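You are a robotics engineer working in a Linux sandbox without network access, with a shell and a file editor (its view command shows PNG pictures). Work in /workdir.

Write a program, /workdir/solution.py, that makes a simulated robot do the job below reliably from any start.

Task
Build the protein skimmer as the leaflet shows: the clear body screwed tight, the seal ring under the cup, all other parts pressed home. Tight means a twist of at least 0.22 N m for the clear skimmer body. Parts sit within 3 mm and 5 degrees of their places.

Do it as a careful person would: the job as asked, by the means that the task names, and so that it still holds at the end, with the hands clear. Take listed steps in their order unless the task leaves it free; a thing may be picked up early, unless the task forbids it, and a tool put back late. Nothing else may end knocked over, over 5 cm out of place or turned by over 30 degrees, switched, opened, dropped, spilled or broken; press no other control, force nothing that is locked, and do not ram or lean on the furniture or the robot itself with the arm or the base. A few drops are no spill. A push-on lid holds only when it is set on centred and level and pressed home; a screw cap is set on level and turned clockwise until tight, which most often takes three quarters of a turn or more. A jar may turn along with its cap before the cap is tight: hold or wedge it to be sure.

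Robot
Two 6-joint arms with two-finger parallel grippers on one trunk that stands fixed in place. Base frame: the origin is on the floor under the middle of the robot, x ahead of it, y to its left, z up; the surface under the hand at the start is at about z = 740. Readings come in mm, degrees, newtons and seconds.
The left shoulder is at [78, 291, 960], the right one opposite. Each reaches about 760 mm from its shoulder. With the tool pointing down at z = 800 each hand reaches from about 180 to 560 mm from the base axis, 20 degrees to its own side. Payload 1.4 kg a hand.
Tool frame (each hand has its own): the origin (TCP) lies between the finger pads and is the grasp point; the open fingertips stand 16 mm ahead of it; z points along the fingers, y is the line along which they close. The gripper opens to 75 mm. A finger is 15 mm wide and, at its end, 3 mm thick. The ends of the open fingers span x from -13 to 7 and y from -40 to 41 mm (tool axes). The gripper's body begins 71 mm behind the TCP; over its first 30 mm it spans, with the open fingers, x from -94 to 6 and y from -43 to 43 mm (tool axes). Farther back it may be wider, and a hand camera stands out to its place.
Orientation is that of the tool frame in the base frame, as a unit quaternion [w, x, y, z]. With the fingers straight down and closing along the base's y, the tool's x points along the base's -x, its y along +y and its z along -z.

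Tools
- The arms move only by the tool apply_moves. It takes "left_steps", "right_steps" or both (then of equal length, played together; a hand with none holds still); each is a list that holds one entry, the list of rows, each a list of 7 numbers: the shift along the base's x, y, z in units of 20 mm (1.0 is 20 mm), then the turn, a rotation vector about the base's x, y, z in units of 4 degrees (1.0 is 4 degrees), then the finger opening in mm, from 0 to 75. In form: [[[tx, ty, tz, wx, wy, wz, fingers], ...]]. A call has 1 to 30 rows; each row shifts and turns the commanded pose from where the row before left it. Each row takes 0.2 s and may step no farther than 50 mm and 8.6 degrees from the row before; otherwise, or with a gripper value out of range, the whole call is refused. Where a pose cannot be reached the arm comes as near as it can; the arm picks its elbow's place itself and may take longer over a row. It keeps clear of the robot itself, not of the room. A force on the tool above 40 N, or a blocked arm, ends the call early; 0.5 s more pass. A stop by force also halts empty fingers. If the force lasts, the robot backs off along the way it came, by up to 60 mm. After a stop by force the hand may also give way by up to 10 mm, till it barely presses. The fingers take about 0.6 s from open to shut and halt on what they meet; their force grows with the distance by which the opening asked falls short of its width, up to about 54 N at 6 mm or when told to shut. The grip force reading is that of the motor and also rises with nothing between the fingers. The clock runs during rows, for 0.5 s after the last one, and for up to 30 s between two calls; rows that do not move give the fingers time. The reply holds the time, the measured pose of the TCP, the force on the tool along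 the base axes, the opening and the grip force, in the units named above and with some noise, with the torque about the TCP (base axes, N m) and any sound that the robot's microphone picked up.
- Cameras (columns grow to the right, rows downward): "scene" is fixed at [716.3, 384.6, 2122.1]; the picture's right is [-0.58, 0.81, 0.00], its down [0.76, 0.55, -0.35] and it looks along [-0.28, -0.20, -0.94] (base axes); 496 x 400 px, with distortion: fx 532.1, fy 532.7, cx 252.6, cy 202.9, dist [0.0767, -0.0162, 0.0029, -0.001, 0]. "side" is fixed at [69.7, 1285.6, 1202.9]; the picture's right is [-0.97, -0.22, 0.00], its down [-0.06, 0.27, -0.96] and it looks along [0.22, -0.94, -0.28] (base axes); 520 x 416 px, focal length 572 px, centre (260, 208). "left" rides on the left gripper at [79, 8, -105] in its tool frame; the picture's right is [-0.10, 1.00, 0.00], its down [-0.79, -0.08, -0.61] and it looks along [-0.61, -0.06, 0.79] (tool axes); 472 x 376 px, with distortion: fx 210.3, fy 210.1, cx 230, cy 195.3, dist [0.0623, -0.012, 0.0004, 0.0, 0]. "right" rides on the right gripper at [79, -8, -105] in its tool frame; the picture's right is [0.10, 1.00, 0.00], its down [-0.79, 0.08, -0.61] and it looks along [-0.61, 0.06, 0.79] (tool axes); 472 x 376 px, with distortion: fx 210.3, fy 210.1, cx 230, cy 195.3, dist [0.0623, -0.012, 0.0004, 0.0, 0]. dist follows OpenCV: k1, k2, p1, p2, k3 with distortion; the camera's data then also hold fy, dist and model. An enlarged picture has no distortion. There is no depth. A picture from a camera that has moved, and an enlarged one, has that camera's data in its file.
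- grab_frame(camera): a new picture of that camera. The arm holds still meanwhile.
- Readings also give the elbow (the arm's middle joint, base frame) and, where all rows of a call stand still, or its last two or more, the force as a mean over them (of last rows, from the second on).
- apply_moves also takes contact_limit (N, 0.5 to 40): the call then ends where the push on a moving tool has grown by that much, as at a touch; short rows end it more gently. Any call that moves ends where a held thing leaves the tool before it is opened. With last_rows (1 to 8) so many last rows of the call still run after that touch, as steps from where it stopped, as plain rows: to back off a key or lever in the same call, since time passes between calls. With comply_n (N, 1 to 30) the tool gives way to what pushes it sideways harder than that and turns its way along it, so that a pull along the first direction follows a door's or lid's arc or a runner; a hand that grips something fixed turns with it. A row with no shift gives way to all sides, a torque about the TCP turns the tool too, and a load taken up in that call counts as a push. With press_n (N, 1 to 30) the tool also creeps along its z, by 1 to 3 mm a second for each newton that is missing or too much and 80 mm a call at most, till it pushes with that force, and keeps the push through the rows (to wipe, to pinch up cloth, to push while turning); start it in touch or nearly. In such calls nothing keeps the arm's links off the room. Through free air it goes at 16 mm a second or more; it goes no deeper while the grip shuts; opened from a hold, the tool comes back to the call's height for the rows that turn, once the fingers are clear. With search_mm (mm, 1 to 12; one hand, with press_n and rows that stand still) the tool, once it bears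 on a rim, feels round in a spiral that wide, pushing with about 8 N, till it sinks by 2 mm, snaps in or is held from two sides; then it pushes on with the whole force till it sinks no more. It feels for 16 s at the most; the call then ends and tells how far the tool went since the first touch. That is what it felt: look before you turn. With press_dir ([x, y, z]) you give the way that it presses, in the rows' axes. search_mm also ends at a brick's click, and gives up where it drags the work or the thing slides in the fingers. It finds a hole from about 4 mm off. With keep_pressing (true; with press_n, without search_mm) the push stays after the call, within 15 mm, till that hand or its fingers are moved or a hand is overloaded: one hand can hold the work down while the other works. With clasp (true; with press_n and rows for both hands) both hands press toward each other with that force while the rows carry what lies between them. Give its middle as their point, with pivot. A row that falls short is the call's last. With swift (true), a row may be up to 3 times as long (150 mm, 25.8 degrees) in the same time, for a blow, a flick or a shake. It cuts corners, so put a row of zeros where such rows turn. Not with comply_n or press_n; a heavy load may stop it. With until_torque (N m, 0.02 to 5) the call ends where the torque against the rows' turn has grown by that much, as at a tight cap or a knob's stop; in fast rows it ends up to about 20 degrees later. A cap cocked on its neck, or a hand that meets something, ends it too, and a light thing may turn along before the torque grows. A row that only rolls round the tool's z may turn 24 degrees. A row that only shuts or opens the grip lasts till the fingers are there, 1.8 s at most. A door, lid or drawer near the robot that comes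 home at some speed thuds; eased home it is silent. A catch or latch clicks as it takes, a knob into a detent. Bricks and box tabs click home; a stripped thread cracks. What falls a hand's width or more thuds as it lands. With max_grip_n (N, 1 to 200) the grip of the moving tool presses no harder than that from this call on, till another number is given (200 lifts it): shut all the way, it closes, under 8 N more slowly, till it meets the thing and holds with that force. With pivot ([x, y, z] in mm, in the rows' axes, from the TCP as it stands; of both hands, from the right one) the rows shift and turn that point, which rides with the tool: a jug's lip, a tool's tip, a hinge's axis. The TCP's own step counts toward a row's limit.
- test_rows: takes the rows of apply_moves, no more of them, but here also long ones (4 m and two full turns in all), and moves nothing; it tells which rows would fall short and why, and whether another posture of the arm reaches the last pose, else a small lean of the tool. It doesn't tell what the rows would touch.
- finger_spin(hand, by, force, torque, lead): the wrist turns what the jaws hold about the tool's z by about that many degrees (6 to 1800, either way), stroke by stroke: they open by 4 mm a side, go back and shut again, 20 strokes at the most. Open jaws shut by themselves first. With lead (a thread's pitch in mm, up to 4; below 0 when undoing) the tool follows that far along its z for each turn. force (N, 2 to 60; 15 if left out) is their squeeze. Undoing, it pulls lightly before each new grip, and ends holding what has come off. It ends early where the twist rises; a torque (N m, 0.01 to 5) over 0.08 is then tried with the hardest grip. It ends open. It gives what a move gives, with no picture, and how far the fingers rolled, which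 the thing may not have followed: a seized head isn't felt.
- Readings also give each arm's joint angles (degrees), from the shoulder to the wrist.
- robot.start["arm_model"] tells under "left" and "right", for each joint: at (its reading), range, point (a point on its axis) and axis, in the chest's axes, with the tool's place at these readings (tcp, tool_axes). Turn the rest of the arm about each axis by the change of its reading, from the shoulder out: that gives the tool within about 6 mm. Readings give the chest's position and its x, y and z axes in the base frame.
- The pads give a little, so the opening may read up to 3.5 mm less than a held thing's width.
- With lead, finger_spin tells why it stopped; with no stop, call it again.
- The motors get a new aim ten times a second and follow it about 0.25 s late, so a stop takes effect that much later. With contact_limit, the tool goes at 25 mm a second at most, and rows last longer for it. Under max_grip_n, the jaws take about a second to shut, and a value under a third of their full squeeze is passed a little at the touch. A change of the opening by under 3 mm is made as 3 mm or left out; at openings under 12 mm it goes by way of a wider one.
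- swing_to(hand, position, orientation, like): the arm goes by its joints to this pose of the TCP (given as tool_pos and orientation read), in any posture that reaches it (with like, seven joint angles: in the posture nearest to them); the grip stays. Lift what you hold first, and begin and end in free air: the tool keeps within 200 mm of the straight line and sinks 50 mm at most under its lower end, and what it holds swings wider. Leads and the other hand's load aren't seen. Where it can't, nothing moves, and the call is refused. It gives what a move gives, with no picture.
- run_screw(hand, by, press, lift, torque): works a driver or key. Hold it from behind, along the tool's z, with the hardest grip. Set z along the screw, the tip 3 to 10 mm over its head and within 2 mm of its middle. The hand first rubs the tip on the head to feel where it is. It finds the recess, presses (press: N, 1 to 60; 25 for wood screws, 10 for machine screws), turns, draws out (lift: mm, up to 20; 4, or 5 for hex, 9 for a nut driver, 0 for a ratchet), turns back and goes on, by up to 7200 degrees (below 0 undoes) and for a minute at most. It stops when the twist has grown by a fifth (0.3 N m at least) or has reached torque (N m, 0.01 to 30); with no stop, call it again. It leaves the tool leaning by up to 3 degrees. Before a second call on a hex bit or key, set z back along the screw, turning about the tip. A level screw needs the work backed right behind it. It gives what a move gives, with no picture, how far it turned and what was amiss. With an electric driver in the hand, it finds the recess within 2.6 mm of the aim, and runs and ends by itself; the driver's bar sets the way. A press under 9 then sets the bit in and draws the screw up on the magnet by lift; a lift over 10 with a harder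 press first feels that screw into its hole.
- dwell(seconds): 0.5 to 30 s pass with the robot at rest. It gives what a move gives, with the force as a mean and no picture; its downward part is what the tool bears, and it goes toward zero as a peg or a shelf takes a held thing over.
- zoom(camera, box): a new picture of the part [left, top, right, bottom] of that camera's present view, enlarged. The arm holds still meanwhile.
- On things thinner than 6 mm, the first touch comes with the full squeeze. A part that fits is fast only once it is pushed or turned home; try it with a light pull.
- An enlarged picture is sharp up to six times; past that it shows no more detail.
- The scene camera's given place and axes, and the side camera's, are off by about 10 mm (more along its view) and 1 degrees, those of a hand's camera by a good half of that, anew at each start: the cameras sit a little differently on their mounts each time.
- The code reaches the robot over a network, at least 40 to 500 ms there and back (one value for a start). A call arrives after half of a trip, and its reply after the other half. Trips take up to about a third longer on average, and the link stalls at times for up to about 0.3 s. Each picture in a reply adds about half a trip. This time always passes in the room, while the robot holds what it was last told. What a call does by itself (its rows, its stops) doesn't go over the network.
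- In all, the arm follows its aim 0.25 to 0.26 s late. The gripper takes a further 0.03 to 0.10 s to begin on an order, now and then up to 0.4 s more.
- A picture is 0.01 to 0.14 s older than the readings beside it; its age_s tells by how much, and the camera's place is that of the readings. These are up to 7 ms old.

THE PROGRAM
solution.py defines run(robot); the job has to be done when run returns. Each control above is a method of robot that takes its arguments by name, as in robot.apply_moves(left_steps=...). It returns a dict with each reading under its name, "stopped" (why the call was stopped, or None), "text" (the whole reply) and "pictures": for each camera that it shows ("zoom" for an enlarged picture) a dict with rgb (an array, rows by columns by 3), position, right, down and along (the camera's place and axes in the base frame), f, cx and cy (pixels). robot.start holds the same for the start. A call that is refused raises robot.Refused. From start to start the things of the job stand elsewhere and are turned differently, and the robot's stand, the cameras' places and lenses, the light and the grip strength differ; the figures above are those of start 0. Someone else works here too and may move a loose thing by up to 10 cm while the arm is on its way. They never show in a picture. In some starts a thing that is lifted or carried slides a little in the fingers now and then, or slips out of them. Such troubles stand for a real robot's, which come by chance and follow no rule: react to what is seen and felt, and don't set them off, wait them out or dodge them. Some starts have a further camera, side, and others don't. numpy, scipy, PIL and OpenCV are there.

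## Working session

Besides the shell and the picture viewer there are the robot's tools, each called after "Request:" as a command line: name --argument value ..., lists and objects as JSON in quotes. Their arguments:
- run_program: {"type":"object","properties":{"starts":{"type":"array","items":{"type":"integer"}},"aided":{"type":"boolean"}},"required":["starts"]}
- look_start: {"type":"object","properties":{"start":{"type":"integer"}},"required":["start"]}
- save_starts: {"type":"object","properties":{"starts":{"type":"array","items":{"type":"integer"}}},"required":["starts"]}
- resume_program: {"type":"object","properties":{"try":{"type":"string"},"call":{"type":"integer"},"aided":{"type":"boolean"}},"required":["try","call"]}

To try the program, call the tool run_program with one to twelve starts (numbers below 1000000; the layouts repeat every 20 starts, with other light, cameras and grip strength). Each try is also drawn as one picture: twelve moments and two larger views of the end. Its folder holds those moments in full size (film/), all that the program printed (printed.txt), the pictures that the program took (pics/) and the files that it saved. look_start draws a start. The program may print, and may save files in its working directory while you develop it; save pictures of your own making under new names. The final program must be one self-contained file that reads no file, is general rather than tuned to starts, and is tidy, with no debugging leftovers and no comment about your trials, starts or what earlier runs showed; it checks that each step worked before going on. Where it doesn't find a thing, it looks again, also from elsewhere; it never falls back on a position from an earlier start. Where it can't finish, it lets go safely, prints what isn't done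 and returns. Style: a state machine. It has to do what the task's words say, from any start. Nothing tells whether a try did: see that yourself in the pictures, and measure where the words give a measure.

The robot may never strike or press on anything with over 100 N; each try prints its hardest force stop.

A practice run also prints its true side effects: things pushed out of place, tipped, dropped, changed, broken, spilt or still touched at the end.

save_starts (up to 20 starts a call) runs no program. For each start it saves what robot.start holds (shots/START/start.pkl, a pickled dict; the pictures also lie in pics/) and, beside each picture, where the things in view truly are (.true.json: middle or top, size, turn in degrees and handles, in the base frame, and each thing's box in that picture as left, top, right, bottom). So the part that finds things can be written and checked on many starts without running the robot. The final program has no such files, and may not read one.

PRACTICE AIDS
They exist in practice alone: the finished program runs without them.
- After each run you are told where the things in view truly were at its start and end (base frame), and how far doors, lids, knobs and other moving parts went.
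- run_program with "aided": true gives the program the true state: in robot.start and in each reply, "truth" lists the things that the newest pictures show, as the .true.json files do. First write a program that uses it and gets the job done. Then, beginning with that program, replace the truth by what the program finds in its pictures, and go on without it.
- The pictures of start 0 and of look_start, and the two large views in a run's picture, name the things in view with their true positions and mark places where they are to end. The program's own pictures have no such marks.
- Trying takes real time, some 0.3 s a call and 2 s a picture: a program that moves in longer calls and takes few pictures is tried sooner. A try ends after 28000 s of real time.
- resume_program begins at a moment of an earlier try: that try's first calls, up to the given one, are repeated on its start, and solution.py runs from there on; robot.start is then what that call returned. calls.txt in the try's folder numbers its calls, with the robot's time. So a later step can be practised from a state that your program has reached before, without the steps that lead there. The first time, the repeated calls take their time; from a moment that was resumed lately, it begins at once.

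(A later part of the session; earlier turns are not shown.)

```bash
cd /workdir && cat src/g_arm.py src/j_job.py
```

```text
# ------------------------------------------------------------------ moving an arm


class Trouble(Exception):
    """A step did not go as it should."""


class Dropped(Trouble):
    """The held part has left the fingers."""


def reported_pose(reply, side):
    return pose(reply[side + "_tool_pos"], Rotation.from_quat(np.roll(reply[side + "_orientation"], -1)).as_matrix())


class Friction:
    """Learns how far each joint stays behind its command: a bias, and a band on either side of it."""

    def __init__(self):
        self.values = np.c_[np.zeros(6), vec(0.25, 0.7, 0.4, 0.35, 0.35, 0.3) * DEG]
        self.P = np.tile(np.diag([0.6, 0.2]) ** 2, (6, 1, 1)) * DEG ** 2

    def lag(self, sense):
        return self.values[:, 0] + sense * self.values[:, 1]

    def forget(self, change):
        """Bias and band change with the posture."""
        self.P += np.diag([0.3, 0.1]) ** 2 * DEG ** 2 * min(1.0, np.abs(change).max())

    def learn(self, sense, lag, which):
        H = np.c_[np.ones(6), sense]
        self.P[:, 0, 0] += (0.04 * DEG) ** 2
        PH = np.einsum("jab,jb->ja", self.P, H)
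        K = PH / ((PH * H).sum(1) + (0.04 * DEG) ** 2)[:, None] * which[:, None]
        self.values += K * (lag - self.lag(sense))[:, None]
        self.values[:, 1] = np.maximum(self.values[:, 1], 0.0)
        self.P -= K[:, :, None] * PH[:, None]


class Arm:
    """One arm. It is steered joint by joint, so that friction and softness can be allowed for."""
    STIFFNESS = vec(80, 80, 80, 16, 10, 10) * 1000  # N mm for a radian

    def __init__(self, robot, belief, side):
        self.robot, self.side = robot, side
        self.sign = 1 if side == "left" else -1
        self.command = reported_pose(robot.start, side)
        self.command_known = False
        self.linkage = Linkage(belief, side, joints(side, self.command))
        self.fingers = Part(belief, "fingers")
        self.fingers.put(self.T, self.linkage)
        self.friction, self.sense = Friction(), np.zeros(6)
        self.opening, self.held, self.held_width = 75.0, None, 0.0
        self.heard = ""
        self.read(robot.start)

    @property
    def T(self):
        return self.linkage.T

    @property
    def q(self):
        return self.linkage.q

    def read(self, reply):
        q = joints(self.side, reported_pose(reply, self.side))
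        self.friction.forget(q - self.q)
        self.linkage.advance(q)
        self.width = reply[self.side + "_width"]
        self.force = np.array(reply.get(self.side + "_mean force", reply[self.side + "_ft_force"]))
        self.torque = np.array(reply[self.side + "_ft_torque"])
        self.fingers.shape = finger_shape(self.width)

    def balls(self, q, opening=None, laden=True):
        """Spheres that fill the arm, and what it holds, at some joint readings: centres and radii."""
        T, points, axes = self.linkage.chain(q)
        hand = hand_balls(round(self.width if opening is None else opening))
        if self.held and laden:
            load = skin(self.held.name)
            hand = np.vstack([hand, np.c_[at(self.held.local, load[:, :3]), load[:, 3]]])
        shoulder, elbow, knuckle, wrist = (points[..., k, :] for k in (1, 2, 3, 4))
        motor = wrist + 0.2 * (knuckle - wrist)
        links = [(shoulder + s * (elbow - shoulder), 50) for s in (0.4, 0.7, 1.0)]
        links += [(elbow + s * (knuckle - elbow), 58 - 18 * s) for s in (0.2, 0.4, 0.6, 0.8, 1.0)]
        links += [(wrist, 38), (motor + 50 * axes[..., 4, :], 35), (motor + 78 * axes[..., 4, :], 35)]
        centres = np.concatenate([at(T, hand[:, :3]), np.stack([centre for centre, _ in links], -2)], -2)
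        return centres, np.r_[hand[:, 3], [radius for _, radius in links]]

    def bulk(self, q=None):
        """The arm as a thing in the way."""
        return Thing([Balls(*self.balls(self.q if q is None else q))], np.eye(4))

    def send(self, commands, stride=45.0, **options):
        """Plays commanded joint angles as rows, each at most `stride` long. Tells whether all of them ran."""
        poses, last = [], joints(self.side, self.command)
        for q in commands:
            for n in itertools.count(1):
                steps = forward(self.side, np.linspace(last, q, n + 1))
                distance, angle = gap(steps[:-1], steps[1:])
                if distance.max() < stride and angle.max() < min(8.0, 2 + stride / 5) * DEG:
                    break
            poses += list(steps[1:])
            last = q
        for first in range(0, len(poses), 30):
            rows = []
            for T in poses[first:first + 30]:
                twist = twist_between(self.command, T, self.command[:3, 3])
                rows.append([*(twist[:3] / 20).tolist(), *(twist[3:] / (4 * DEG)).tolist(), self.opening])
                self.command = T
            if not self.follow_up(self.robot.apply_moves(**{self.side + "_steps": [rows]}, **options), options):
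                return False
        return True

    def follow_up(self, reply, options):
        """Takes in the reply to a move, and raises Trouble where it ended in a way that was not asked for."""
        self.read(reply)
        self.heard += reply.get("heard", "")
        if reply["stopped"]:
            self.command, self.command_known = forward(self.side, self.q + self.friction.lag(0)), False
        if self.held and self.width < self.held_width - 0.4 * min(self.held_width, 12):
            raise Dropped(f"the {self.held.name} has slipped out")
        if reply["stopped"] and "contact_limit" not in options and "until_torque" not in options:
            raise Trouble(f"the {self.side} arm was stopped: {reply['stopped']}")
        return not reply["stopped"]

    def pin_command(self):
        """In free air: makes the commanded pose known again, by commanding it outright."""
        if not self.command_known:
            quaternion = np.roll(Rotation.from_matrix(self.command[:3, :3]).as_quat(), 1)
            self.follow_up(self.robot.swing_to(
                hand=self.side, position=self.command[:3, 3].tolist(), orientation=quaternion.tolist()), {})
            self.command_known = True

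    def travel(self, route):
        """Goes through free air by way of some joint readings, with a short halt at each."""
        self.send([q + self.friction.lag(0) for q in route for _ in range(2)][:-1], 32.0 if self.held else 45.0)
        self.sense = np.zeros(6)
        self.pin_command()

    def grip(self, opening, **options):
        self.opening = float(opening)
        self.send([joints(self.side, self.command)] * 2, **options)

    def yield_to(self, q, force, point):
        """How far the commands must lie beyond the joints for the tool to press on a point with a force."""
        _, points, axes = self.linkage.chain(q)
        return cross(axes, point - points) @ force / self.STIFFNESS

    def trace(self, poses, force=np.zeros(3), point=np.zeros(3), stride=45.0, **options):
        """Takes the tool through true poses, one a row, pressing on a point with a force."""
        commands, last = [], self.q
        for q, force in zip(self.linkage.solve(np.array(poses)), np.broadcast_to(force, (len(poses), 3))):
            moves = np.abs(q - last) > 0.12 * DEG
            self.sense, last = np.where(moves, np.sign(q - last), self.sense), np.where(moves, q, last)
            commands.append(q + self.friction.lag(self.sense) + self.yield_to(q, force, point))
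        return self.send(commands, stride, **options)

    def glide(self, goal, step=8.0, **options):
        """Takes the tool straight to a true pose."""
        distance, angle = gap(self.T, goal)
        n = max(1, math.ceil(distance / step), math.ceil(angle / (step / 3 * DEG)))
        return self.trace([blend(self.T, goal, k / n) for k in range(1, n + 1)], **options)

    def miss(self, goal, point):
        """How far the tool is off a pose: the shift at a point, with 0.5 mm added for each degree."""
        twist = twist_between(self.T, goal, point)
        return norm(twist[:3]) + 0.5 * norm(twist[3:]) / DEG

    def settle(self, goal, onward, point, tolerance, tries=5):
        """Brings the tool to a pose exactly, with each joint at the edge of its friction, ready to go onward."""
        q = self.linkage.solve(goal)
        run_up = q - self.linkage.solve(shifted(goal, -4 * onward))
        self.sense = np.where(run_up < 0, -1.0, 1.0)
        run_up = self.sense * np.maximum(np.abs(run_up), 0.3 * DEG)
        for _ in range(tries):
            lag = self.friction.lag(self.sense)
            back = q - run_up + self.friction.lag(-self.sense)
            self.send([back, back, q - run_up / 2 + lag, q + lag])
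            self.friction.learn(self.sense, q + lag - self.q, np.ones(6))
            if self.miss(goal, point) < tolerance:
                break
# ------------------------------------------------------------------ the job

SEARCH_ORDER = ("leaflet", "base", "holder", "ring", "tube", "body", "muffler", "lid", "plate", "knob", "cup", "pipe")
IN_HOLDER = {"ring": (RING_X, 0, 19), "tube": (TUBE_X, 0, 10)}
PUSH = 30.0  # N


class Lost(Trouble):
    """A thing is not where it was."""


class Assembly:
    """The state machine. Each state is a method that returns the next one."""

    def __init__(self, robot):
        self.robot = robot
        belief = Belief()
        self.parts = {name: Part(belief, name) for name in SHAPES}
        self.arms = {side: Arm(robot, belief, side) for side in SHOULDER}
        self.eyes = Eyes(robot, belief, self.parts, self.arms)
        self.planner = Planner(self.parts, self.arms)
        self.done, self.troubles = [], collections.Counter()
        self.calibrated = self.sited = False
        self.part = self.arm = self.helper = self.move = None

    def run(self, state=None):
        state = state or self.survey
        while state:
            try:
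                state = state()
            except (Trouble, self.robot.Refused) as trouble:
                print(f"{state.__name__}: {trouble}")
                state = None

    # ---- helpers

    def go(self, arm, T):
        arm.travel(self.planner.route(arm, arm.linkage.solve(T)))

    def park(self, arm):
        goal = joints(arm.side, tool_pose((150, 520 * arm.sign, 1020), -15 * DEG * arm.sign, 22 * DEG))
        if np.abs(arm.q - goal).max() > 5 * DEG:
            arm.travel(self.planner.route(arm, goal))

    def seat(self, height=None):
        """The pose of the part on the axis of its seat: at home, or at a height."""
        seat = SEATS[self.part.name]
        return self.parts[seat.onto].T @ pose((seat.x, 0, seat.home if height is None else height))

    def misfit(self):
        """How far the part is beside the axis of its seat, how far above home, and how far tilted in degrees."""
        local = inv(self.seat()) @ self.part.T
        return norm(local[:2, 3]), local[2, 3], angle_between(local[:3, 2], EZ) / DEG

    def tool_for(self, goal):
        """The tool's pose that brings the held part to a goal; a round part keeps its spin."""
        part = self.part
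        if part.name in ROUND:
            goal = pose(goal[:3, 3], turn_onto(part.axis, goal[:3, 2]) @ part.T[:3, :3])
        return goal @ inv(part.local)

    def watch(self, camera, part):
        """Makes sure that a thing is where it is thought to be."""
        if self.eyes.look(camera, [part])[part.name] == MISSING:
            raise Lost(f"the {part.name} is not where it was")

    def allow_slide(self, shift, turn):
        """The held part may have slid between the pads."""
        T = self.arm.T
        self.part.loosen((shift, 0.1, shift), (0.2 * DEG, turn, 0.2 * DEG), T[:3, :3], at(T, PINCH))

    def check_load(self):
        """Finds out how the part lies in the fingers."""
        for shift, turn in ((1, 2 * DEG), (5, 12 * DEG)):
            self.allow_slide(shift, turn)
            if self.eyes.look(self.arm.side, [self.arm.fingers, self.part])[self.part.name] != MISSING:
                return
        raise Dropped(f"the {self.part.name} is not in the fingers")

    def measure(self, closely):
        """Looks at the part and its seat with both hands' cameras."""
        seat = SEATS[self.part.name]
        onto = self.parts[seat.onto]
        rim = heading(np.arange(8) * 45 * DEG) * seat.radius
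        points = np.vstack([at(self.seat(seat.mouth - 8), rim), at(self.part.T, rim + 8 * EZ), at(self.part.T, rim)])
        if not closely:
            points = np.vstack([at(thing.T, thing.corners()) for thing in (onto, self.part)])
        things = [self.parts["base"]] * (seat.onto != "base") + [onto, self.part]
        return [self.eyes.look(arm.side, things, points, 8.0) for arm in (self.arm, self.helper) if arm]

    # ---- states

    def survey(self):
        """With the arms out of the way: makes sure of the known things, and searches for the others."""
        for arm in self.arms.values():
            self.park(arm)
        search = Search(self.eyes.overview("scene"))
        for name in SEARCH_ORDER:
            part, holder = self.parts[name], self.parts["holder"]
            if name in IN_HOLDER and holder.known and not self.calibrated:
                part.put(holder.T @ pose(IN_HOLDER[name]), holder)
                part.loosen((1.5, 1.5, 0.2), DEG)
                part.known = True
            if not part.known or self.eyes.look("scene", [part])[name] == MISSING:
                self.eyes.discover(search, "scene", part)
        self.planner.near_edge = search.near_edge()
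        return self.choose if self.calibrated else self.calibrate

    def calibrate(self):
        """Each hand looks at its fingers, and at the table from a few postures."""
        for arm in self.arms.values():
            tips = at(arm.T, [(x, y, z) for x, z in ((7, 16), (-40, -25)) for y in (-45, 45)])
            for _ in range(2):
                self.eyes.look(arm.side, [arm.fingers], tips)
            lost = True
            for x, y, facing, lean in ((290, 250, -15, 0), (350, 130, -85, 10), (340, 330, 35, -5), (330, 200, -20, 25)):
                self.go(arm, tool_pose((x, y * arm.sign, 1000), facing * DEG * arm.sign, lean * DEG))
                lost = not self.eyes.glance(arm.side, lost) and lost
            if lost:
                raise Trouble(f"the {arm.side} hand's camera finds nothing")
            self.park(arm)
        self.calibrated = True
        return self.choose

    def choose(self):
        """Decides what to move next, with which arm, and where to."""
        todo = [name for name in SEATS if name not in self.done]
        if not todo:
            return self.finish
        self.move = None if self.sited else self.planner.base_move(todo)
        self.sited = True
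        self.part = self.parts["base" if self.move else todo[0]]
        self.move = self.move or self.planner.next_move(self.part.name)
        self.arm, self.helper = self.arms[self.move.side], None
        return self.reach

    def reach(self):
        """Brings the open fingers around the part, looking at it on the way."""
        arm, part, hold = self.arm, self.part, self.move.hold
        self.park(self.planner.other(arm))
        arm.opening = jaw_opening(part.name)
        high = shifted(backed(part.T @ hold, BACK_OFF), 40 * EZ)
        if joint_room(arm.linkage.solve(high)) > 3 * DEG:
            self.go(arm, high)
            self.eyes.glance(arm.side)
            self.watch(arm.side, part)
        self.go(arm, backed(part.T @ hold, BACK_OFF))
        self.watch(arm.side, part)
        for distance in (28, 0, 0):
            goal = backed(part.T @ hold, distance)
            if not distance and arm.miss(goal, at(goal, PINCH)) > 8:
                arm.glide(goal)
            else:
                arm.settle(goal, goal[:3, 2], at(goal, PINCH), 1.2, tries=3)
            self.watch(arm.side, part)
            if arm.miss(part.T @ hold, at(goal, PINCH)) < 1.8:
                break
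        return self.grasp

    def grasp(self):
        """Shuts the fingers on the part and lifts it."""
        arm, part = self.arm, self.part
        grasp = GRASPS[part.name]
        arm.grip(0, max_grip_n=grasp.squeeze)
        if not -5 < arm.width - grasp.width < 2.5:
            raise Trouble(f"the fingers have missed the {part.name}")
        arm.held, arm.held_width = part, arm.width
        part.hand_over(arm.linkage)
        part.loosen((1, 3, 0.5), 2 * DEG, arm.T[:3, :3], at(arm.T, PINCH))
        pinched = at(part.T, EZ * at(self.move.hold, PINCH)[2])
        jaws = arm.T[:3, 1]
        centred = turned(part.T, turn_onto(part.axis, unit(part.axis - jaws * (jaws @ part.axis))), pinched)
        part.pin(shifted(centred, jaws * (jaws @ (arm.T[:3, 3] - pinched))), pinched, (50, 0.4, 50),
                 (0.7 * DEG, 1, 0.7 * DEG), arm.T[:3, :3], arm.linkage)
        arm.glide(shifted(arm.T, 40 * EZ), step=5.0)
        self.check_load()
        return self.line_up if self.move.goal is None else self.set_down

    def set_down(self):
        """Stands or lays the part on the table."""
        arm, part, goal = self.arm, self.part, self.move.goal
        self.go(arm, shifted(self.planner.placing(arm, goal, 40.0), 35 * EZ))
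        self.check_load()
        self.eyes.glance(arm.side)
        tool = self.tool_for(goal)
        arm.settle(shifted(tool, 10 * EZ), -EZ, at(goal, middle(part.name)), 1.5, tries=3)
        arm.glide(shifted(tool, -2 * EZ), step=2.0)
        self.let_go(None)
        part.loosen(2, 3 * DEG, pivot=part.middle)
        part.pin(part.rest_pose(), part.middle, (50, 50, 0.2), (0.2 * DEG, 0.2 * DEG, 1))
        if part.slant > 45:
            part.jostle(8, 6 * DEG)
            self.eyes.look("scene", [part])
        self.watch(arm.side, part)
        return self.choose

    def let_go(self, parent):
        """Opens the fingers and draws them back."""
        arm, part = self.arm, self.part
        arm.held = None
        part.hand_over(parent)
        arm.grip(jaw_opening(part.name))
        arm.glide(backed(arm.T, BACK_OFF), step=6.0)

    def line_up(self):
        """Brings the part just over its seat, guided by both hands' cameras."""
        arm, part, seat = self.arm, self.part, SEATS[self.part.name]
        rise = seat.clear - seat.home + HOVER
        tool = self.planner.placing(arm, self.seat(), rise)
        if part.name == "body":
            tool = self.planner.stroke(arm, tool, self.seat())[0]
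        self.go(arm, shifted(tool, rise * EZ))
        self.check_load()
        self.watch(arm.side, self.parts["base"])
        self.post_helper(tool, rise)
        self.measure(False)
        for height, tolerance in [(seat.clear + 3, 1.5)] * (seat.clear > seat.mouth) + [(seat.mouth + 3, 0.7)]:
            for _ in range(4):
                goal = self.seat(height)
                arm.settle(self.tool_for(goal), -goal[:3, 2], goal[:3, 3], tolerance, tries=4)
                self.measure(True)
                goal = self.seat(height)
                if arm.miss(self.tool_for(goal), goal[:3, 3]) < 1.4 * tolerance:
                    break
        return {"body": self.screw, "ring": self.slip_on}.get(part.name, self.press)

    def post_helper(self, tool, rise):
        """The other hand takes up a place from which it sees the joint from the side."""
        helper, seat = self.planner.other(self.arm), SEATS[self.part.name]
        mouth = self.seat(seat.mouth)
        marks = at(mouth, heading(np.arange(8) * 45 * DEG) * (seat.radius + 6) + 2 * EZ)
        postures = self.arm.linkage.solve(np.array([tool, shifted(tool, rise * EZ), backed(tool, BACK_OFF)]))
        helper.opening, self.helper = 75.0, None
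        for q in self.planner.lookout(helper, mouth[:3, 3], marks, postures):
            try:
                route = self.planner.route(helper, q)
            except Trouble:
                continue
            helper.travel(route)
            self.eyes.glance(helper.side)
            self.helper = helper
            return

    def bear(self, start, end):
        """Changes the push on the part, along the axis of its seat, from one force to another."""
        goal = self.seat(SEATS[self.part.name].home + self.misfit()[1])
        forces = np.linspace(start, end, 2 + int(abs(end - start) / 4))[1:]
        self.arm.trace([self.tool_for(goal)] * len(forces), -forces[:, None] * goal[:3, 2], goal[:3, 3])

    def press(self):
        """Pushes the part home."""
        arm = self.arm
        arm.heard = ""
        arm.glide(self.tool_for(self.seat()), step=2.0)
        print("entered", self.misfit())
        force = 0
        for more in (10, 17, 24, PUSH, PUSH):
            if "snap" in arm.heard:
                break
            self.bear(force, more)
            force = more
            print("force", force, self.misfit())
        self.bear(force, 0)
        return self.release

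    def slip_on(self):
        """Lowers the ring over the neck."""
        self.arm.glide(self.tool_for(self.seat(SEATS["ring"].home + 4)), step=2.0)
        self.measure(True)
        print("seen", self.misfit())
        return self.release

    def screw(self):
        """Turns the body clockwise, stroke by stroke, till it is tight."""
        arm, part = self.arm, self.part
        arm.glide(self.tool_for(self.seat(SEATS["body"].home + 4)), step=2.0)
        print("entered", self.misfit())
        self.bear(0, 15)
        self.measure(True)
        print("seen", self.misfit())
        for stroke in range(4):
            for k in range(6):
                goal = self.seat(SEATS["body"].home + self.misfit()[1])
                tool = self.tool_for(goal)
                poses = [turned(tool, rot(-goal[:3, 2] * a * DEG), goal[:3, 3]) for a in np.arange(3, 25, 3)]
                if joint_room(arm.linkage.solve(poses[-1])) < 4 * DEG:
                    break
                whole = arm.trace(poses, -15 * goal[:3, 2], goal[:3, 3], until_torque=0.3)
                print("turned", azimuth(arm.T[:3, 0]) / DEG, self.misfit())
                if not whole:
                    break
            self.parts["base"].jostle(1, 3 * DEG)
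            self.allow_slide(1, DEG)
            self.measure(False)
            print("base", self.parts["base"].T[:2, 3], azimuth(self.parts["base"].T[:3, 0]) / DEG, self.misfit())
            self.bear(15, 0)
            if not whole:
                break
            start = self.planner.stroke(arm, arm.T, self.seat())
            arm.held = None
            part.hand_over(self.parts["base"])
            arm.grip(jaw_opening("body"))
            k = np.argmin(gap(start, arm.T)[1])
            arm.trace(start[:k + 1][::-1])
            arm.settle(start[0], -EZ, at(start[0], PINCH), 1.0, tries=3)
            arm.grip(0)
            arm.held, arm.held_width = part, arm.width
            part.hand_over(arm.linkage)
            self.bear(0, 15)
        return self.release

    def release(self):
        """Lets go of the part and checks where it sits."""
        part = self.part
        self.let_go(self.parts[SEATS[part.name].onto])
        part.loosen((1, 1, 3), 2 * DEG)
        self.measure(False)
        self.measure(True)
        print("released", part.name, self.misfit())
        self.done.append(part.name)
        return self.choose

    def finish(self):
        for arm in self.arms.values():
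            self.park(arm)


def run(robot):
    Assembly(robot).run()
```

```bash
cd /workdir && cat src/i_plan.py src/h_eyes.py
```

```text
# ------------------------------------------------------------------ planning

PINCH = vec(-1, 0, 8)  # the middle of the finger pads


class Grasp(NamedTuple):
    """How a part is taken."""
    width: float  # of what lies between the pads
    heights: tuple  # where on its axis
    squeeze: float = 200.0  # N
    shallow: float = 0.0  # how much nearer to the fingertips than the middle of the pads


class Seat(NamedTuple):
    """Where a part goes. Heights are those of its origin in the frame of the part that takes it."""
    onto: str
    x: float
    home: float
    mouth: float  # where the two first meet
    clear: float  # where it has passed all that it goes over
    radius: float  # of the joint


GRASPS = {"base": Grasp(20, (44,)), "plate": Grasp(18, (14, 16.5)), "body": Grasp(36.5, (127.5, 129.5, 131)),
          "ring": Grasp(48.2, (2,), 3, shallow=4.5), "cup": Grasp(59, (46,)), "lid": Grasp(13, (19.5, 22)),
          "pipe": Grasp(20, (98,)), "knob": Grasp(28, (14, 18)), "tube": Grasp(7.8, (80,), shallow=5),
          "muffler": Grasp(26, (27,))}
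SEATS = {"plate": Seat("base", 0, 45.8, 60, 60, 5), "body": Seat("base", 0, 31.5, 43, 66, 34),
         "ring": Seat("body", 0, 117, 135, 135, 19), "cup": Seat("body", 0, 121, 135, 135, 19),
         "lid": Seat("cup", 0, 55, 61.6, 61.6, 26), "pipe": Seat("base", DRAIN_X, 26, 42, 42, 10),
         "knob": Seat("pipe", 0, 99, 114.4, 114.4, 10), "tube": Seat("base", PUMP_X, 49, 66, 66, 4),
         "muffler": Seat("tube", 0, 86, 100, 100, 4)}
BACK_OFF, HOVER = 45.0, 16.0


class Move(NamedTuple):
    """An arm takes a part with its tool at `hold` in the part's frame, and brings it to `goal`, or else home."""
    side: str
    hold: np.ndarray
    goal: Optional[np.ndarray]


def backed(T, distance):
    return T @ pose((0, 0, -distance))


def upright(T):
    """The same pose of a round thing, with its y level."""
    return pose(T[:3, 3]) @ spin(2, azimuth(T[:3, 2]) if T[2, 2] < 0.99 else 0.0) @ spin(1, angle_between(T[:3, 2], EZ))


def jaw_opening(name):
    return min(75.0, GRASPS[name].width + 17)


def home_pose(name, base):
    """Where a part belongs if the base stands at a pose."""
    if name == "base":
        return base
    return home_pose(SEATS[name].onto, base) @ pose((SEATS[name].x, 0, SEATS[name].home))


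class Planner:
    """Chooses grasps, places and ways that the arms can manage without touching anything."""

    def __init__(self, parts, arms):
        self.parts, self.arms = parts, arms
        self.near_edge = 300.0

    def obstacles(self, *without):
        return [TRUNK] + [part for part in self.parts.values()
                          if part.known and part.name not in without and not isinstance(part.parent, Linkage)]

    def other(self, arm):
        return self.arms["right" if arm.side == "left" else "left"]

    @staticmethod
    def gaps(arm, q, things, opening=None, laden=True):
        """The room that an arm has at each of some joint readings, to the things and to the table."""
        centres, radii = arm.balls(q, opening, laden)
        radii = radii + 4 * (radii > 12.6)
        return clearance(centres, radii, things), (centres[..., 2] - radii).min(-1) - TABLE

    def effort(self, arm, tools, things, opening, rise):
        """How awkward each tool pose is to come to, along the fingers and from above; infinite if it can't be."""
        costs = np.full(len(tools), np.inf)
        q = arm.linkage.solve(np.stack([tools, backed(tools, BACK_OFF / 2), backed(tools, BACK_OFF),
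                                        shifted(tools, EZ * rise)], 1))
        room = joint_room(q).min(1) / DEG
        fine = np.flatnonzero(room > 2.5)
        if len(fine):
            around, under = (g.min(1) for g in self.gaps(arm, q[fine], things, opening, laden=False))
            cost = (np.maximum(10 - room[fine], 0) / 5) ** 2 + (np.maximum(16 - around, 0) / 7) ** 2 \
                + ((q[fine, 0, 4:] / (100 * DEG)) ** 2).sum(1) * 0.5
            costs[fine] = np.where((around > 2.5) & (under > 0.3), cost, np.inf)
        return costs

    def stances(self, name, T, things, fitting=False):
        """The ways to hold a part that is at T: for each arm and kind of hold, the cost and the best hold."""
        grasp, found = GRASPS[name], {}
        leans = np.arange(-50, 51, 10) if T[2, 2] > 0.9 and name != "body" else np.arange(-170, 181, 10)
        if fitting and name == "body":
            leans = [0]
        kinds = np.array(list(itertools.product(grasp.heights, leans, range(0, 360, 15))))
        height, lean, turn = kinds.T
        holds = spin(2, turn * DEG) @ pose(height[:, None] * EZ) @ spin(1, (180 - lean) * DEG) \
            @ pose(-PINCH - EZ * grasp.shallow)
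        tools = (upright(T) if name in ROUND else T) @ holds
        sound = (tools[:, 2, 2] < 0.2) & (np.abs(tools[:, 2, 1]) < 0.3)
        hand = hand_balls(round(grasp.width + 5))
        sound[sound] = clearance(at(tools[sound], hand[:, :3]), hand[:, 3], [Thing(SHAPES[name], T)]) > 1.7
        kinds, tools = kinds[sound], tools[sound]
        rise = SEATS[name].clear - SEATS[name].home + HOVER if fitting else 40.0
        extra = (kinds[:, 1] / 22) ** 2 if fitting else (np.arccos(-tools[:, 2, 2].clip(-1, 1)) / (45 * DEG)) ** 2
        extra = extra + 30 * tools[:, 2, 1] ** 2 + 0.1 * (kinds[:, 0] - grasp.heights[0])
        for arm in self.arms.values():
            costs = self.effort(arm, tools, things, jaw_opening(name), rise) + extra
            for k in np.argsort(costs)[:np.isfinite(costs).sum()]:
                found.setdefault((arm.side, *kinds[k, :2 if name in ROUND else 3]), (costs[k], inv(T) @ tools[k]))
        return found

    def spots(self, things):
        """Roomy spots on the table: some in easy reach of each arm, and some in reach of both."""
        grid = np.stack(np.meshgrid(np.arange(max(self.near_edge + 55, 260), 560, 25), np.arange(-475.0, 480, 25)), -1)
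        grid = grid.reshape(-1, 2)
        column = np.stack([np.c_[grid, np.full(len(grid), TABLE + z)] for z in (8, 50, 100)], 1)
        room = np.minimum(clearance(column, 0.0, things, 120), grid[:, 0] - self.near_edge + 30)
        left, right = (norm(grid - shoulder[:2]) for shoulder in SHOULDER.values())
        found = []
        for far in (np.abs(left - 320), np.abs(right - 320), np.maximum(left, right) - 380) * 2:
            merit = room - 0.35 * far - sum(200 * (norm(grid - spot) < 70) for spot in found)
            found.append(grid[np.where(room > 45, merit, merit - 500).argmax()])
        return found

    def next_move(self, name):
        """The first move of the cheapest series of moves that brings a part home."""
        part, things = self.parts[name], self.obstacles(name)
        home = self.stances(name, home_pose(name, self.parts["base"].T), things, fitting=True)
        starts = self.stances(name, part.T, things)

        def link(here, there):
            return min(((3 + here[key][0] + there[key][0], key) for key in here if key in there), default=(np.inf, None))

        best, key = link(starts, home)
        goal = None
        if best > 7:
            stages = [resting(name, slant, yaw * DEG, spot) for spot in self.spots(things)
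                      for slant in RESTS[name] if slant < 120 and (slant == 0 or name != "cup")
                      for yaw in (range(0, 360, 30) if slant else (0,))]
            shell = skin(name)
            stages = [T for T in stages if clearance(at(T, shell[:, :3]), 2.0, things) > 18]
            ways = [self.stances(name, T, things) for T in stages]
            rolls = [3.0 * (T[2, 2] < 0.9) for T in stages]
            remaining = [roll + link(way, home)[0] for way, roll in zip(ways, rolls)]
            for _ in range(2):
                onward = sorted(range(len(ways)), key=remaining.__getitem__)[:30]
                remaining = [min([remaining[i]] + [rolls[i] + link(way, ways[k])[0] + remaining[k] for k in onward])
                             for i, way in enumerate(ways)]
            for T, way, rest in zip(stages, ways, remaining):
                cost, first = link(starts, way)
                if cost + rest < best:
                    best, key, goal = cost + rest, first, T
        if key is None:
            raise Trouble(f"there is no way to bring the {name} home")
        self.cost = best
        return Move(key[0], starts[key][1], goal)

    def site_cost(self, site, names):
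        """How awkward it is to take these parts, and to fit them, with the base at a site."""
        cost = 0.0
        built = [Thing(SHAPES[name], home_pose(name, site)) for name in ["base", *SEATS] if name not in names]
        for k, name in enumerate(names):
            things = self.obstacles(*(n for n in ["base", *SEATS] if n not in names[k + 1:])) + built
            homes = self.stances(name, home_pose(name, site), things, fitting=True)
            starts = self.stances(name, self.parts[name].T, things)
            direct = min((starts[key][0] + homes[key][0] for key in starts if key in homes), default=np.inf)
            staged = 5 + sum(min((c for c, _ in ways.values()), default=50) for ways in (starts, homes))
            cost += min(direct, staged)
            built.append(Thing(SHAPES[name], home_pose(name, site)))
        return cost

    def base_move(self, names):
        """A move that brings the base to where these parts can be fitted more easily, if that is worth it."""
        base, things = self.parts["base"], self.obstacles("base")
        sites = np.array([standing(x, y, yaw=yaw * DEG) for x in range(270, 480, 15) for y in range(-200, 201, 20)
                          for yaw in range(0, 360, 15)])
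        shell = at(sites, skin("base")[::2, :3])
        inside = shell[..., 0].min(1) > self.near_edge + 15
        sites, shell = sites[inside], shell[inside]
        room = clearance(shell, 0.0, things)
        reach = np.array([norm(sites[:, :2, 3] - shoulder[:2]) for shoulder in SHOULDER.values()])
        rough = (np.maximum(reach - 390, 0) ** 2).sum(0) / 2500 + (np.maximum(reach.min(0) - 390, 0) / 20) ** 2 \
            + ((60 - room) / 25) ** 2 + 1.5 * (1 - sites[:, 1, 0])
        starts = self.stances("base", base.T, things)
        best, move, tried = self.site_cost(base.T, names) - 3, None, []
        for site in sites[np.argsort(np.where(room > 14, rough, np.inf))[:min(300, (room > 14).sum())]]:
            if any(gap(site, other)[0] < 45 and gap(site, other)[1] < 40 * DEG for other in tried):
                continue
            tried.append(site)
            ends = self.stances("base", site, things)
            cost, key = min(((starts[key][0] + ends[key][0], key) for key in starts if key in ends), default=(99, None))
            cost += self.site_cost(site, names) if key else np.inf
            if cost < best:
                best, move = cost, Move(key[0], starts[key][1], site)
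            if len(tried) >= (6 if best < 60 else 20):
                break
        self.cost = best
        return move

    def placing(self, arm, goal, rise, prefer=None):
        """The best tool pose that brings the held part to a goal; a round part may be spun about its axis."""
        part = arm.held
        turns = np.arange(0, 360, 5) * DEG if part.name in ROUND else np.zeros(1)
        tools = goal @ spin(2, turns) @ inv(part.local)
        costs = self.effort(arm, tools, self.obstacles(), jaw_opening(part.name), rise) + 30 * tools[:, 2, 1] ** 2
        if prefer:
            fine = np.isfinite(costs)
            costs[fine] += prefer(tools[fine])
        if not np.isfinite(costs.min()):
            raise Trouble(f"the {part.name} can't be put there as it is held")
        return tools[costs.argmin()]

    def stroke(self, arm, tool, seat):
        """Tool poses, 5 degrees apart, of the longest clockwise turn about a seat's axis, up to half a turn."""
        tools = seat @ spin(2, np.arange(0, -720, -5) * DEG) @ inv(seat) @ tool
        costs = self.effort(arm, tools, self.obstacles("body", "plate"), jaw_opening("body"), 50.0)
        steps = np.abs(np.diff(arm.linkage.solve(tools), axis=0)).max(1)
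        costs = np.where(steps < 20 * DEG, costs[1:] + costs[:-1], np.inf)
        for length in range(36, 5, -3):
            totals = np.lib.stride_tricks.sliding_window_view(costs, length).mean(1)
            if totals.min() < 12:
                return tools[totals.argmin():totals.argmin() + length + 1]
        raise Trouble("there is no room to turn the body")

    def lookout(self, arm, point, marks, worker_q):
        """Joint readings from which an arm's camera sees marks around a point, across the working camera's view."""
        worker = self.other(arm)
        busy = [worker.bulk(q) for q in worker_q]
        bearing, rise, distance, skew = np.array(list(itertools.product(
            np.arange(0, 360, 15) * DEG, vec(14, 26, 40) * DEG, (220, 290, 380), vec(-25, 0, 25) * DEG))).T
        eyes = point + distance[:, None] * (heading(bearing) * np.cos(rise)[:, None] + EZ * np.sin(rise)[:, None])
        mount = vec(79, 0, -105)
        q = arm.linkage.solve(tool_pose(eyes, bearing + math.pi + skew, 72 * DEG - rise) @ pose(-mount))
        fine = np.flatnonzero(joint_room(q) > 4 * DEG)
        around, under = self.gaps(arm, q[fine], self.obstacles() + busy, 75)
        fine = fine[np.minimum(around, under) > 35]
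        own = at(worker.linkage.chain(worker_q[0])[0], mount) - point
        costs = 2 * np.cos(bearing - azimuth(own)) ** 2 + distance / 200 + rise + np.abs(skew)
        fingers = Thing(worker.fingers.shape, worker.linkage.chain(worker_q[0])[0])
        centres, radii = worker.balls(worker_q[0], laden=False)
        hiding = self.obstacles() + [fingers, Thing([Balls(centres[radii > 12.6], radii[radii > 12.6])], np.eye(4))]
        fine = fine[np.argsort(costs[fine])[:60]]
        for k in fine:
            costs[k] += 8 * np.mean(cast(hiding, eyes[k], unit(marks - eyes[k]))[0] < norm(marks - eyes[k]) - 2)
        return q[fine[np.argsort(costs[fine])[:3]]]

    def route(self, arm, goal):
        """Joint readings by way of which an arm comes to a goal with room to spare."""
        things = self.obstacles() + [self.other(arm).bulk()]
        ends = np.array([arm.q, goal])
        nodes = list(ends)
        for q in ends:
            T = arm.linkage.chain(q)[0]
            inward = unit((SHOULDER[arm.side] - T[:3, 3]) * LEVEL)
            nodes += [arm.linkage.solve(shifted(T, EZ * up + inward * back))
                      for up, back in ((50, 0), (110, 0), (40, 90), (120, 80), (200, 50), (220, 150))]
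        for yaw in np.linspace(*ends[:, 0], 4):
            nodes += [arm.linkage.solve(tool_pose(SHOULDER[arm.side] + heading(yaw) * out + EZ * up, yaw, lean * DEG))
                      for out, up, lean in ((200, 40, 0), (260, 140, 25), (380, 190, 55))]
        nodes = np.array(nodes)
        nodes[2:] = nodes[2:].clip(JOINT_LOW + 5 * DEG, JOINT_HIGH - 5 * DEG)
        apart = norm((nodes[:, None] - nodes) * vec(420, 420, 360, 240, 190, 90))
        at_ends = np.minimum(*self.gaps(arm, ends, things))

        def price(a, b):
            q = np.linspace(nodes[a], nodes[b], 2 + int(apart[a, b] / 18))
            room = np.minimum(*self.gaps(arm, q, things))
            from_ends = norm((q[:, None] - ends) * vec(420, 420, 360, 240, 190, 90))
            if (room < np.minimum((at_ends - 3 + 0.1 * from_ends).min(1), 24)).any():
                return np.inf
            return 40 + apart[a, b] * (1 + np.mean((np.maximum(45 - room, 0) / 15) ** 2))

        queue, done = [(0.0, 0.0, [0], True)], set()
        while queue:
            _, spent, path, priced = heapq.heappop(queue)
            node = path[-1]
            if node in done:
                continue
            if not priced:
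                spent += price(path[-2], node)
                if np.isfinite(spent):
                    heapq.heappush(queue, (spent + apart[node, 1], spent, path, True))
            elif node == 1:
                return nodes[path[1:]]
            else:
                done.add(node)
                for onward in set(range(len(nodes))) - done:
                    guess = spent + 40 + apart[node, onward] + apart[onward, 1]
                    heapq.heappush(queue, (guess, spent, path + [onward], False))
        raise Trouble(f"there is no free way for the {arm.side} arm")
# ------------------------------------------------------------------ looking

SEEN, MISSING, HIDDEN = "seen", "missing", "hidden"
FINEST = 0.2  # mm to a pixel; the shapes are not known any better


class Camera(Frame):
    def __init__(self, robot, belief, name, arm=None):
        self.robot, self.name, self.arm = robot, name, arm
        self.whole = View(robot.start["pictures"][name])
        self.bend = (robot.start["pictures"][name].get("dist", [0.0]))[0]
        T = arm.T @ inv(reported_pose(robot.start, name)) @ self.whole.T if arm else self.whole.T
        super().__init__(belief, T, arm and arm.linkage)
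        self.loosen((4, 4, 8) if arm else (10, 10, 18), (0.6 if arm else 1.0) * DEG, T[:3, :3])

    def lens(self, T=None):
        """The whole view, for reckoning, from where the camera is or would be."""
        self.whole.T = self.T if T is None else T
        return self.whole

    def picture(self, pixels=None, least=1 / 6):
        """The whole picture, or the enlarged part of it that holds some pixels."""
        if pixels is None:
            return self.robot.grab_frame(camera=self.name)["pictures"][self.name]
        whole = self.whole
        out = (pixels - whole.centre) / whole.f
        pixels = whole.centre + whole.f * out * (1 + self.bend * np.minimum((out ** 2).sum(1, keepdims=True), 2))
        low, high = pixels.min(0).clip(0, whole.size), pixels.max(0).clip(0, whole.size)
        size = whole.size * np.clip(((high - low) / whole.size).max(), least, 1)
        corner = ((low + high - size) / 2).clip(0, whole.size - size)
        return self.robot.zoom(camera=self.name, box=np.r_[corner, corner + size].round().astype(int).tolist())[
            "pictures"]["zoom"]

    def view(self, points=None, margin=0.0):
        """A new view: the whole one, or one of some points with a margin in mm around them."""
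        if points is None:
            view = View(self.picture(), self.whole.table)
        else:
            around = self.T[:3, :2] @ np.array([(1, 1, -1, -1), (1, -1, 1, -1)]) * margin
            pixels = self.lens().project(points[:, None] + around.T).reshape(-1, 2)
            least = max(1 / 6, FINEST * self.whole.f / norm(points.mean(0) - self.T[:3, 3]))
            view = View(self.picture(pixels, least), self.whole.table)
        view.T = self.T
        return view


class Eyes:
    """Fits the things that are expected to the pictures, and hands the results to the filter."""

    def __init__(self, robot, belief, parts, arms):
        self.belief, self.parts, self.arms = belief, parts, arms
        self.cameras = {name: Camera(robot, belief, name, arms.get(name)) for name in robot.start["pictures"]}

    def scenery(self, eye, without=()):
        """All that may hide something from an eye."""
        things = [part for part in self.parts.values() if part.known] + [TRUNK]
        for arm in self.arms.values():
            centres, radii = arm.balls(arm.q, laden=False)
            outer = (radii > 12.6) & (norm(centres - eye) > radii + 45)
            things += [arm.fingers, Thing([Balls(centres[outer], radii[outer])], np.eye(4))]
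        return [thing for thing in things if thing not in without]

    def sight(self, view, camera, part, group=None):
        """Looks for a part where it should be in a view; or for a group of parts that shares its error."""
        view.T = camera.T
        others = self.scenery(view.origin, group or [part])
        thing = Thing(part.shape, part.T) if group is None else merged(group)
        outline = Outline(view, thing, [thing] + others)
        if len(outline) < 14:
            return HIDDEN
        pivot = outline.points().mean(0)
        H, S = part.doubt(camera, pivot)
        pixel = norm(pivot - view.origin) / view.f
        across = 0.12 + 0.25 * pixel + (3.0 if group else 0.0)
        along = across + 0.004 * norm(pivot - view.origin)
        noise = spreads((across, across, along), 0.3 * DEG, turn_onto(EZ, unit(pivot - view.origin)))
        S = S + noise @ noise.T
        basis = np.linalg.cholesky(S)

        slide = (view.project(pivot + 0.01 * basis[:3].T) - view.project(pivot)).T / 0.01
        unslide = np.linalg.pinv(slide)
        far = min(3.5 * np.linalg.norm(slide, 2), 150.0)
        warp = np.percentile(norm(outline.slopes(pivot) @ basis @ (np.eye(6) - unslide @ slide)), 75)
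        reach = int(np.clip(2 * warp + far / 12 + 1, 3, 20))
        shifts = best_shifts(view, [thing], others, far, 3) if far > 2.5 else np.zeros((1, 2))
        best = None
        for shift in shifts:
            fit = Fit(view, thing, others, basis, pivot, unslide @ shift, (reach, max(3, reach // 2), 3))
            if best is None or fit.support - fit.surprise / 200 > best.support - best.surprise / 200:
                best = fit
            if best.support > 0.7 and best.surprise < 20:
                break
        if best.support < 0.42 or best.surprise > 40:
            return MISSING if len(outline) > 30 else HIDDEN
        self.belief.learn(H, S, best.twist, best.covariance)
        return SEEN

    def look(self, name, parts, points=None, margin=15.0):
        """Takes a picture of some points, or else of some parts, and looks for the parts in it in turn."""
        camera = self.cameras[name]
        if points is None:
            points = np.vstack([at(part.T, part.corners()) for part in parts])
        view = camera.view(points, margin)
        return {part.name: self.sight(view, camera, part) for part in parts}

    def glance(self, name, lost=False):
        """Looks for everything in a whole picture; first for all of it together if the camera's pose is `lost`."""
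        camera = self.cameras[name]
        view = camera.view()
        parts = [part for part in self.parts.values() if part.known and part.name != "leaflet"]
        if lost and self.sight(view, camera, self.parts["base"], [p for p in parts if not p.parent]) != SEEN:
            return {}
        parts.sort(key=lambda part: norm(part.middle - view.origin) / np.ptp(part.corners(), axis=0).max())
        return {part.name: self.sight(view, camera, part) for part in parts}

    def overview(self, name):
        """A view of the whole work area by a fixed camera, stitched from enlarged pictures."""
        camera = self.cameras[name]
        lens = camera.lens()
        area = np.stack(np.meshgrid(np.arange(150.0, 900, 40), np.arange(-740.0, 750, 40), [TABLE]), -1).reshape(-1, 3)
        pixels = lens.project(area)
        pixels = pixels[lens.shows(pixels)]
        across = math.ceil(norm(lens.origin - vec(450, 0, TABLE)) / lens.f / 1.2)
        size = lens.size / across
        tiles = [camera.picture(np.array([cell * size - 4, (cell + 1) * size + 4]))
                 for cell in np.unique(pixels // size, axis=0)]
        view = View(stitched(camera.picture(), tiles))
        view.T = camera.T
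        return view

    def discover(self, search, name, part):
        """Searches a camera's view for a part that rests on the table, and makes sure by a closer look."""
        camera = self.cameras[name]
        search.view.T = camera.T
        part.known = False
        for score, T in search.find(part.name, self.scenery(camera.T[:3, 3]))[:3]:
            if score < 0.22:
                break
            part.stand(T, 60, 20 * DEG)
            part.pin(part.T, part.middle, (2, 2, 25), 2 * DEG, camera.T[:3, :3], camera)
            if self.look(name, [part])[part.name] != MISSING:
                return
            part.known = False


def merged(things):
    """Several things as one."""
    shape = []
    for thing in things:
        for solid in map(copy.copy, thing.shape):
            solid.place = thing.T @ solid.place
            shape.append(solid)
    return Thing(shape, np.eye(4))
```

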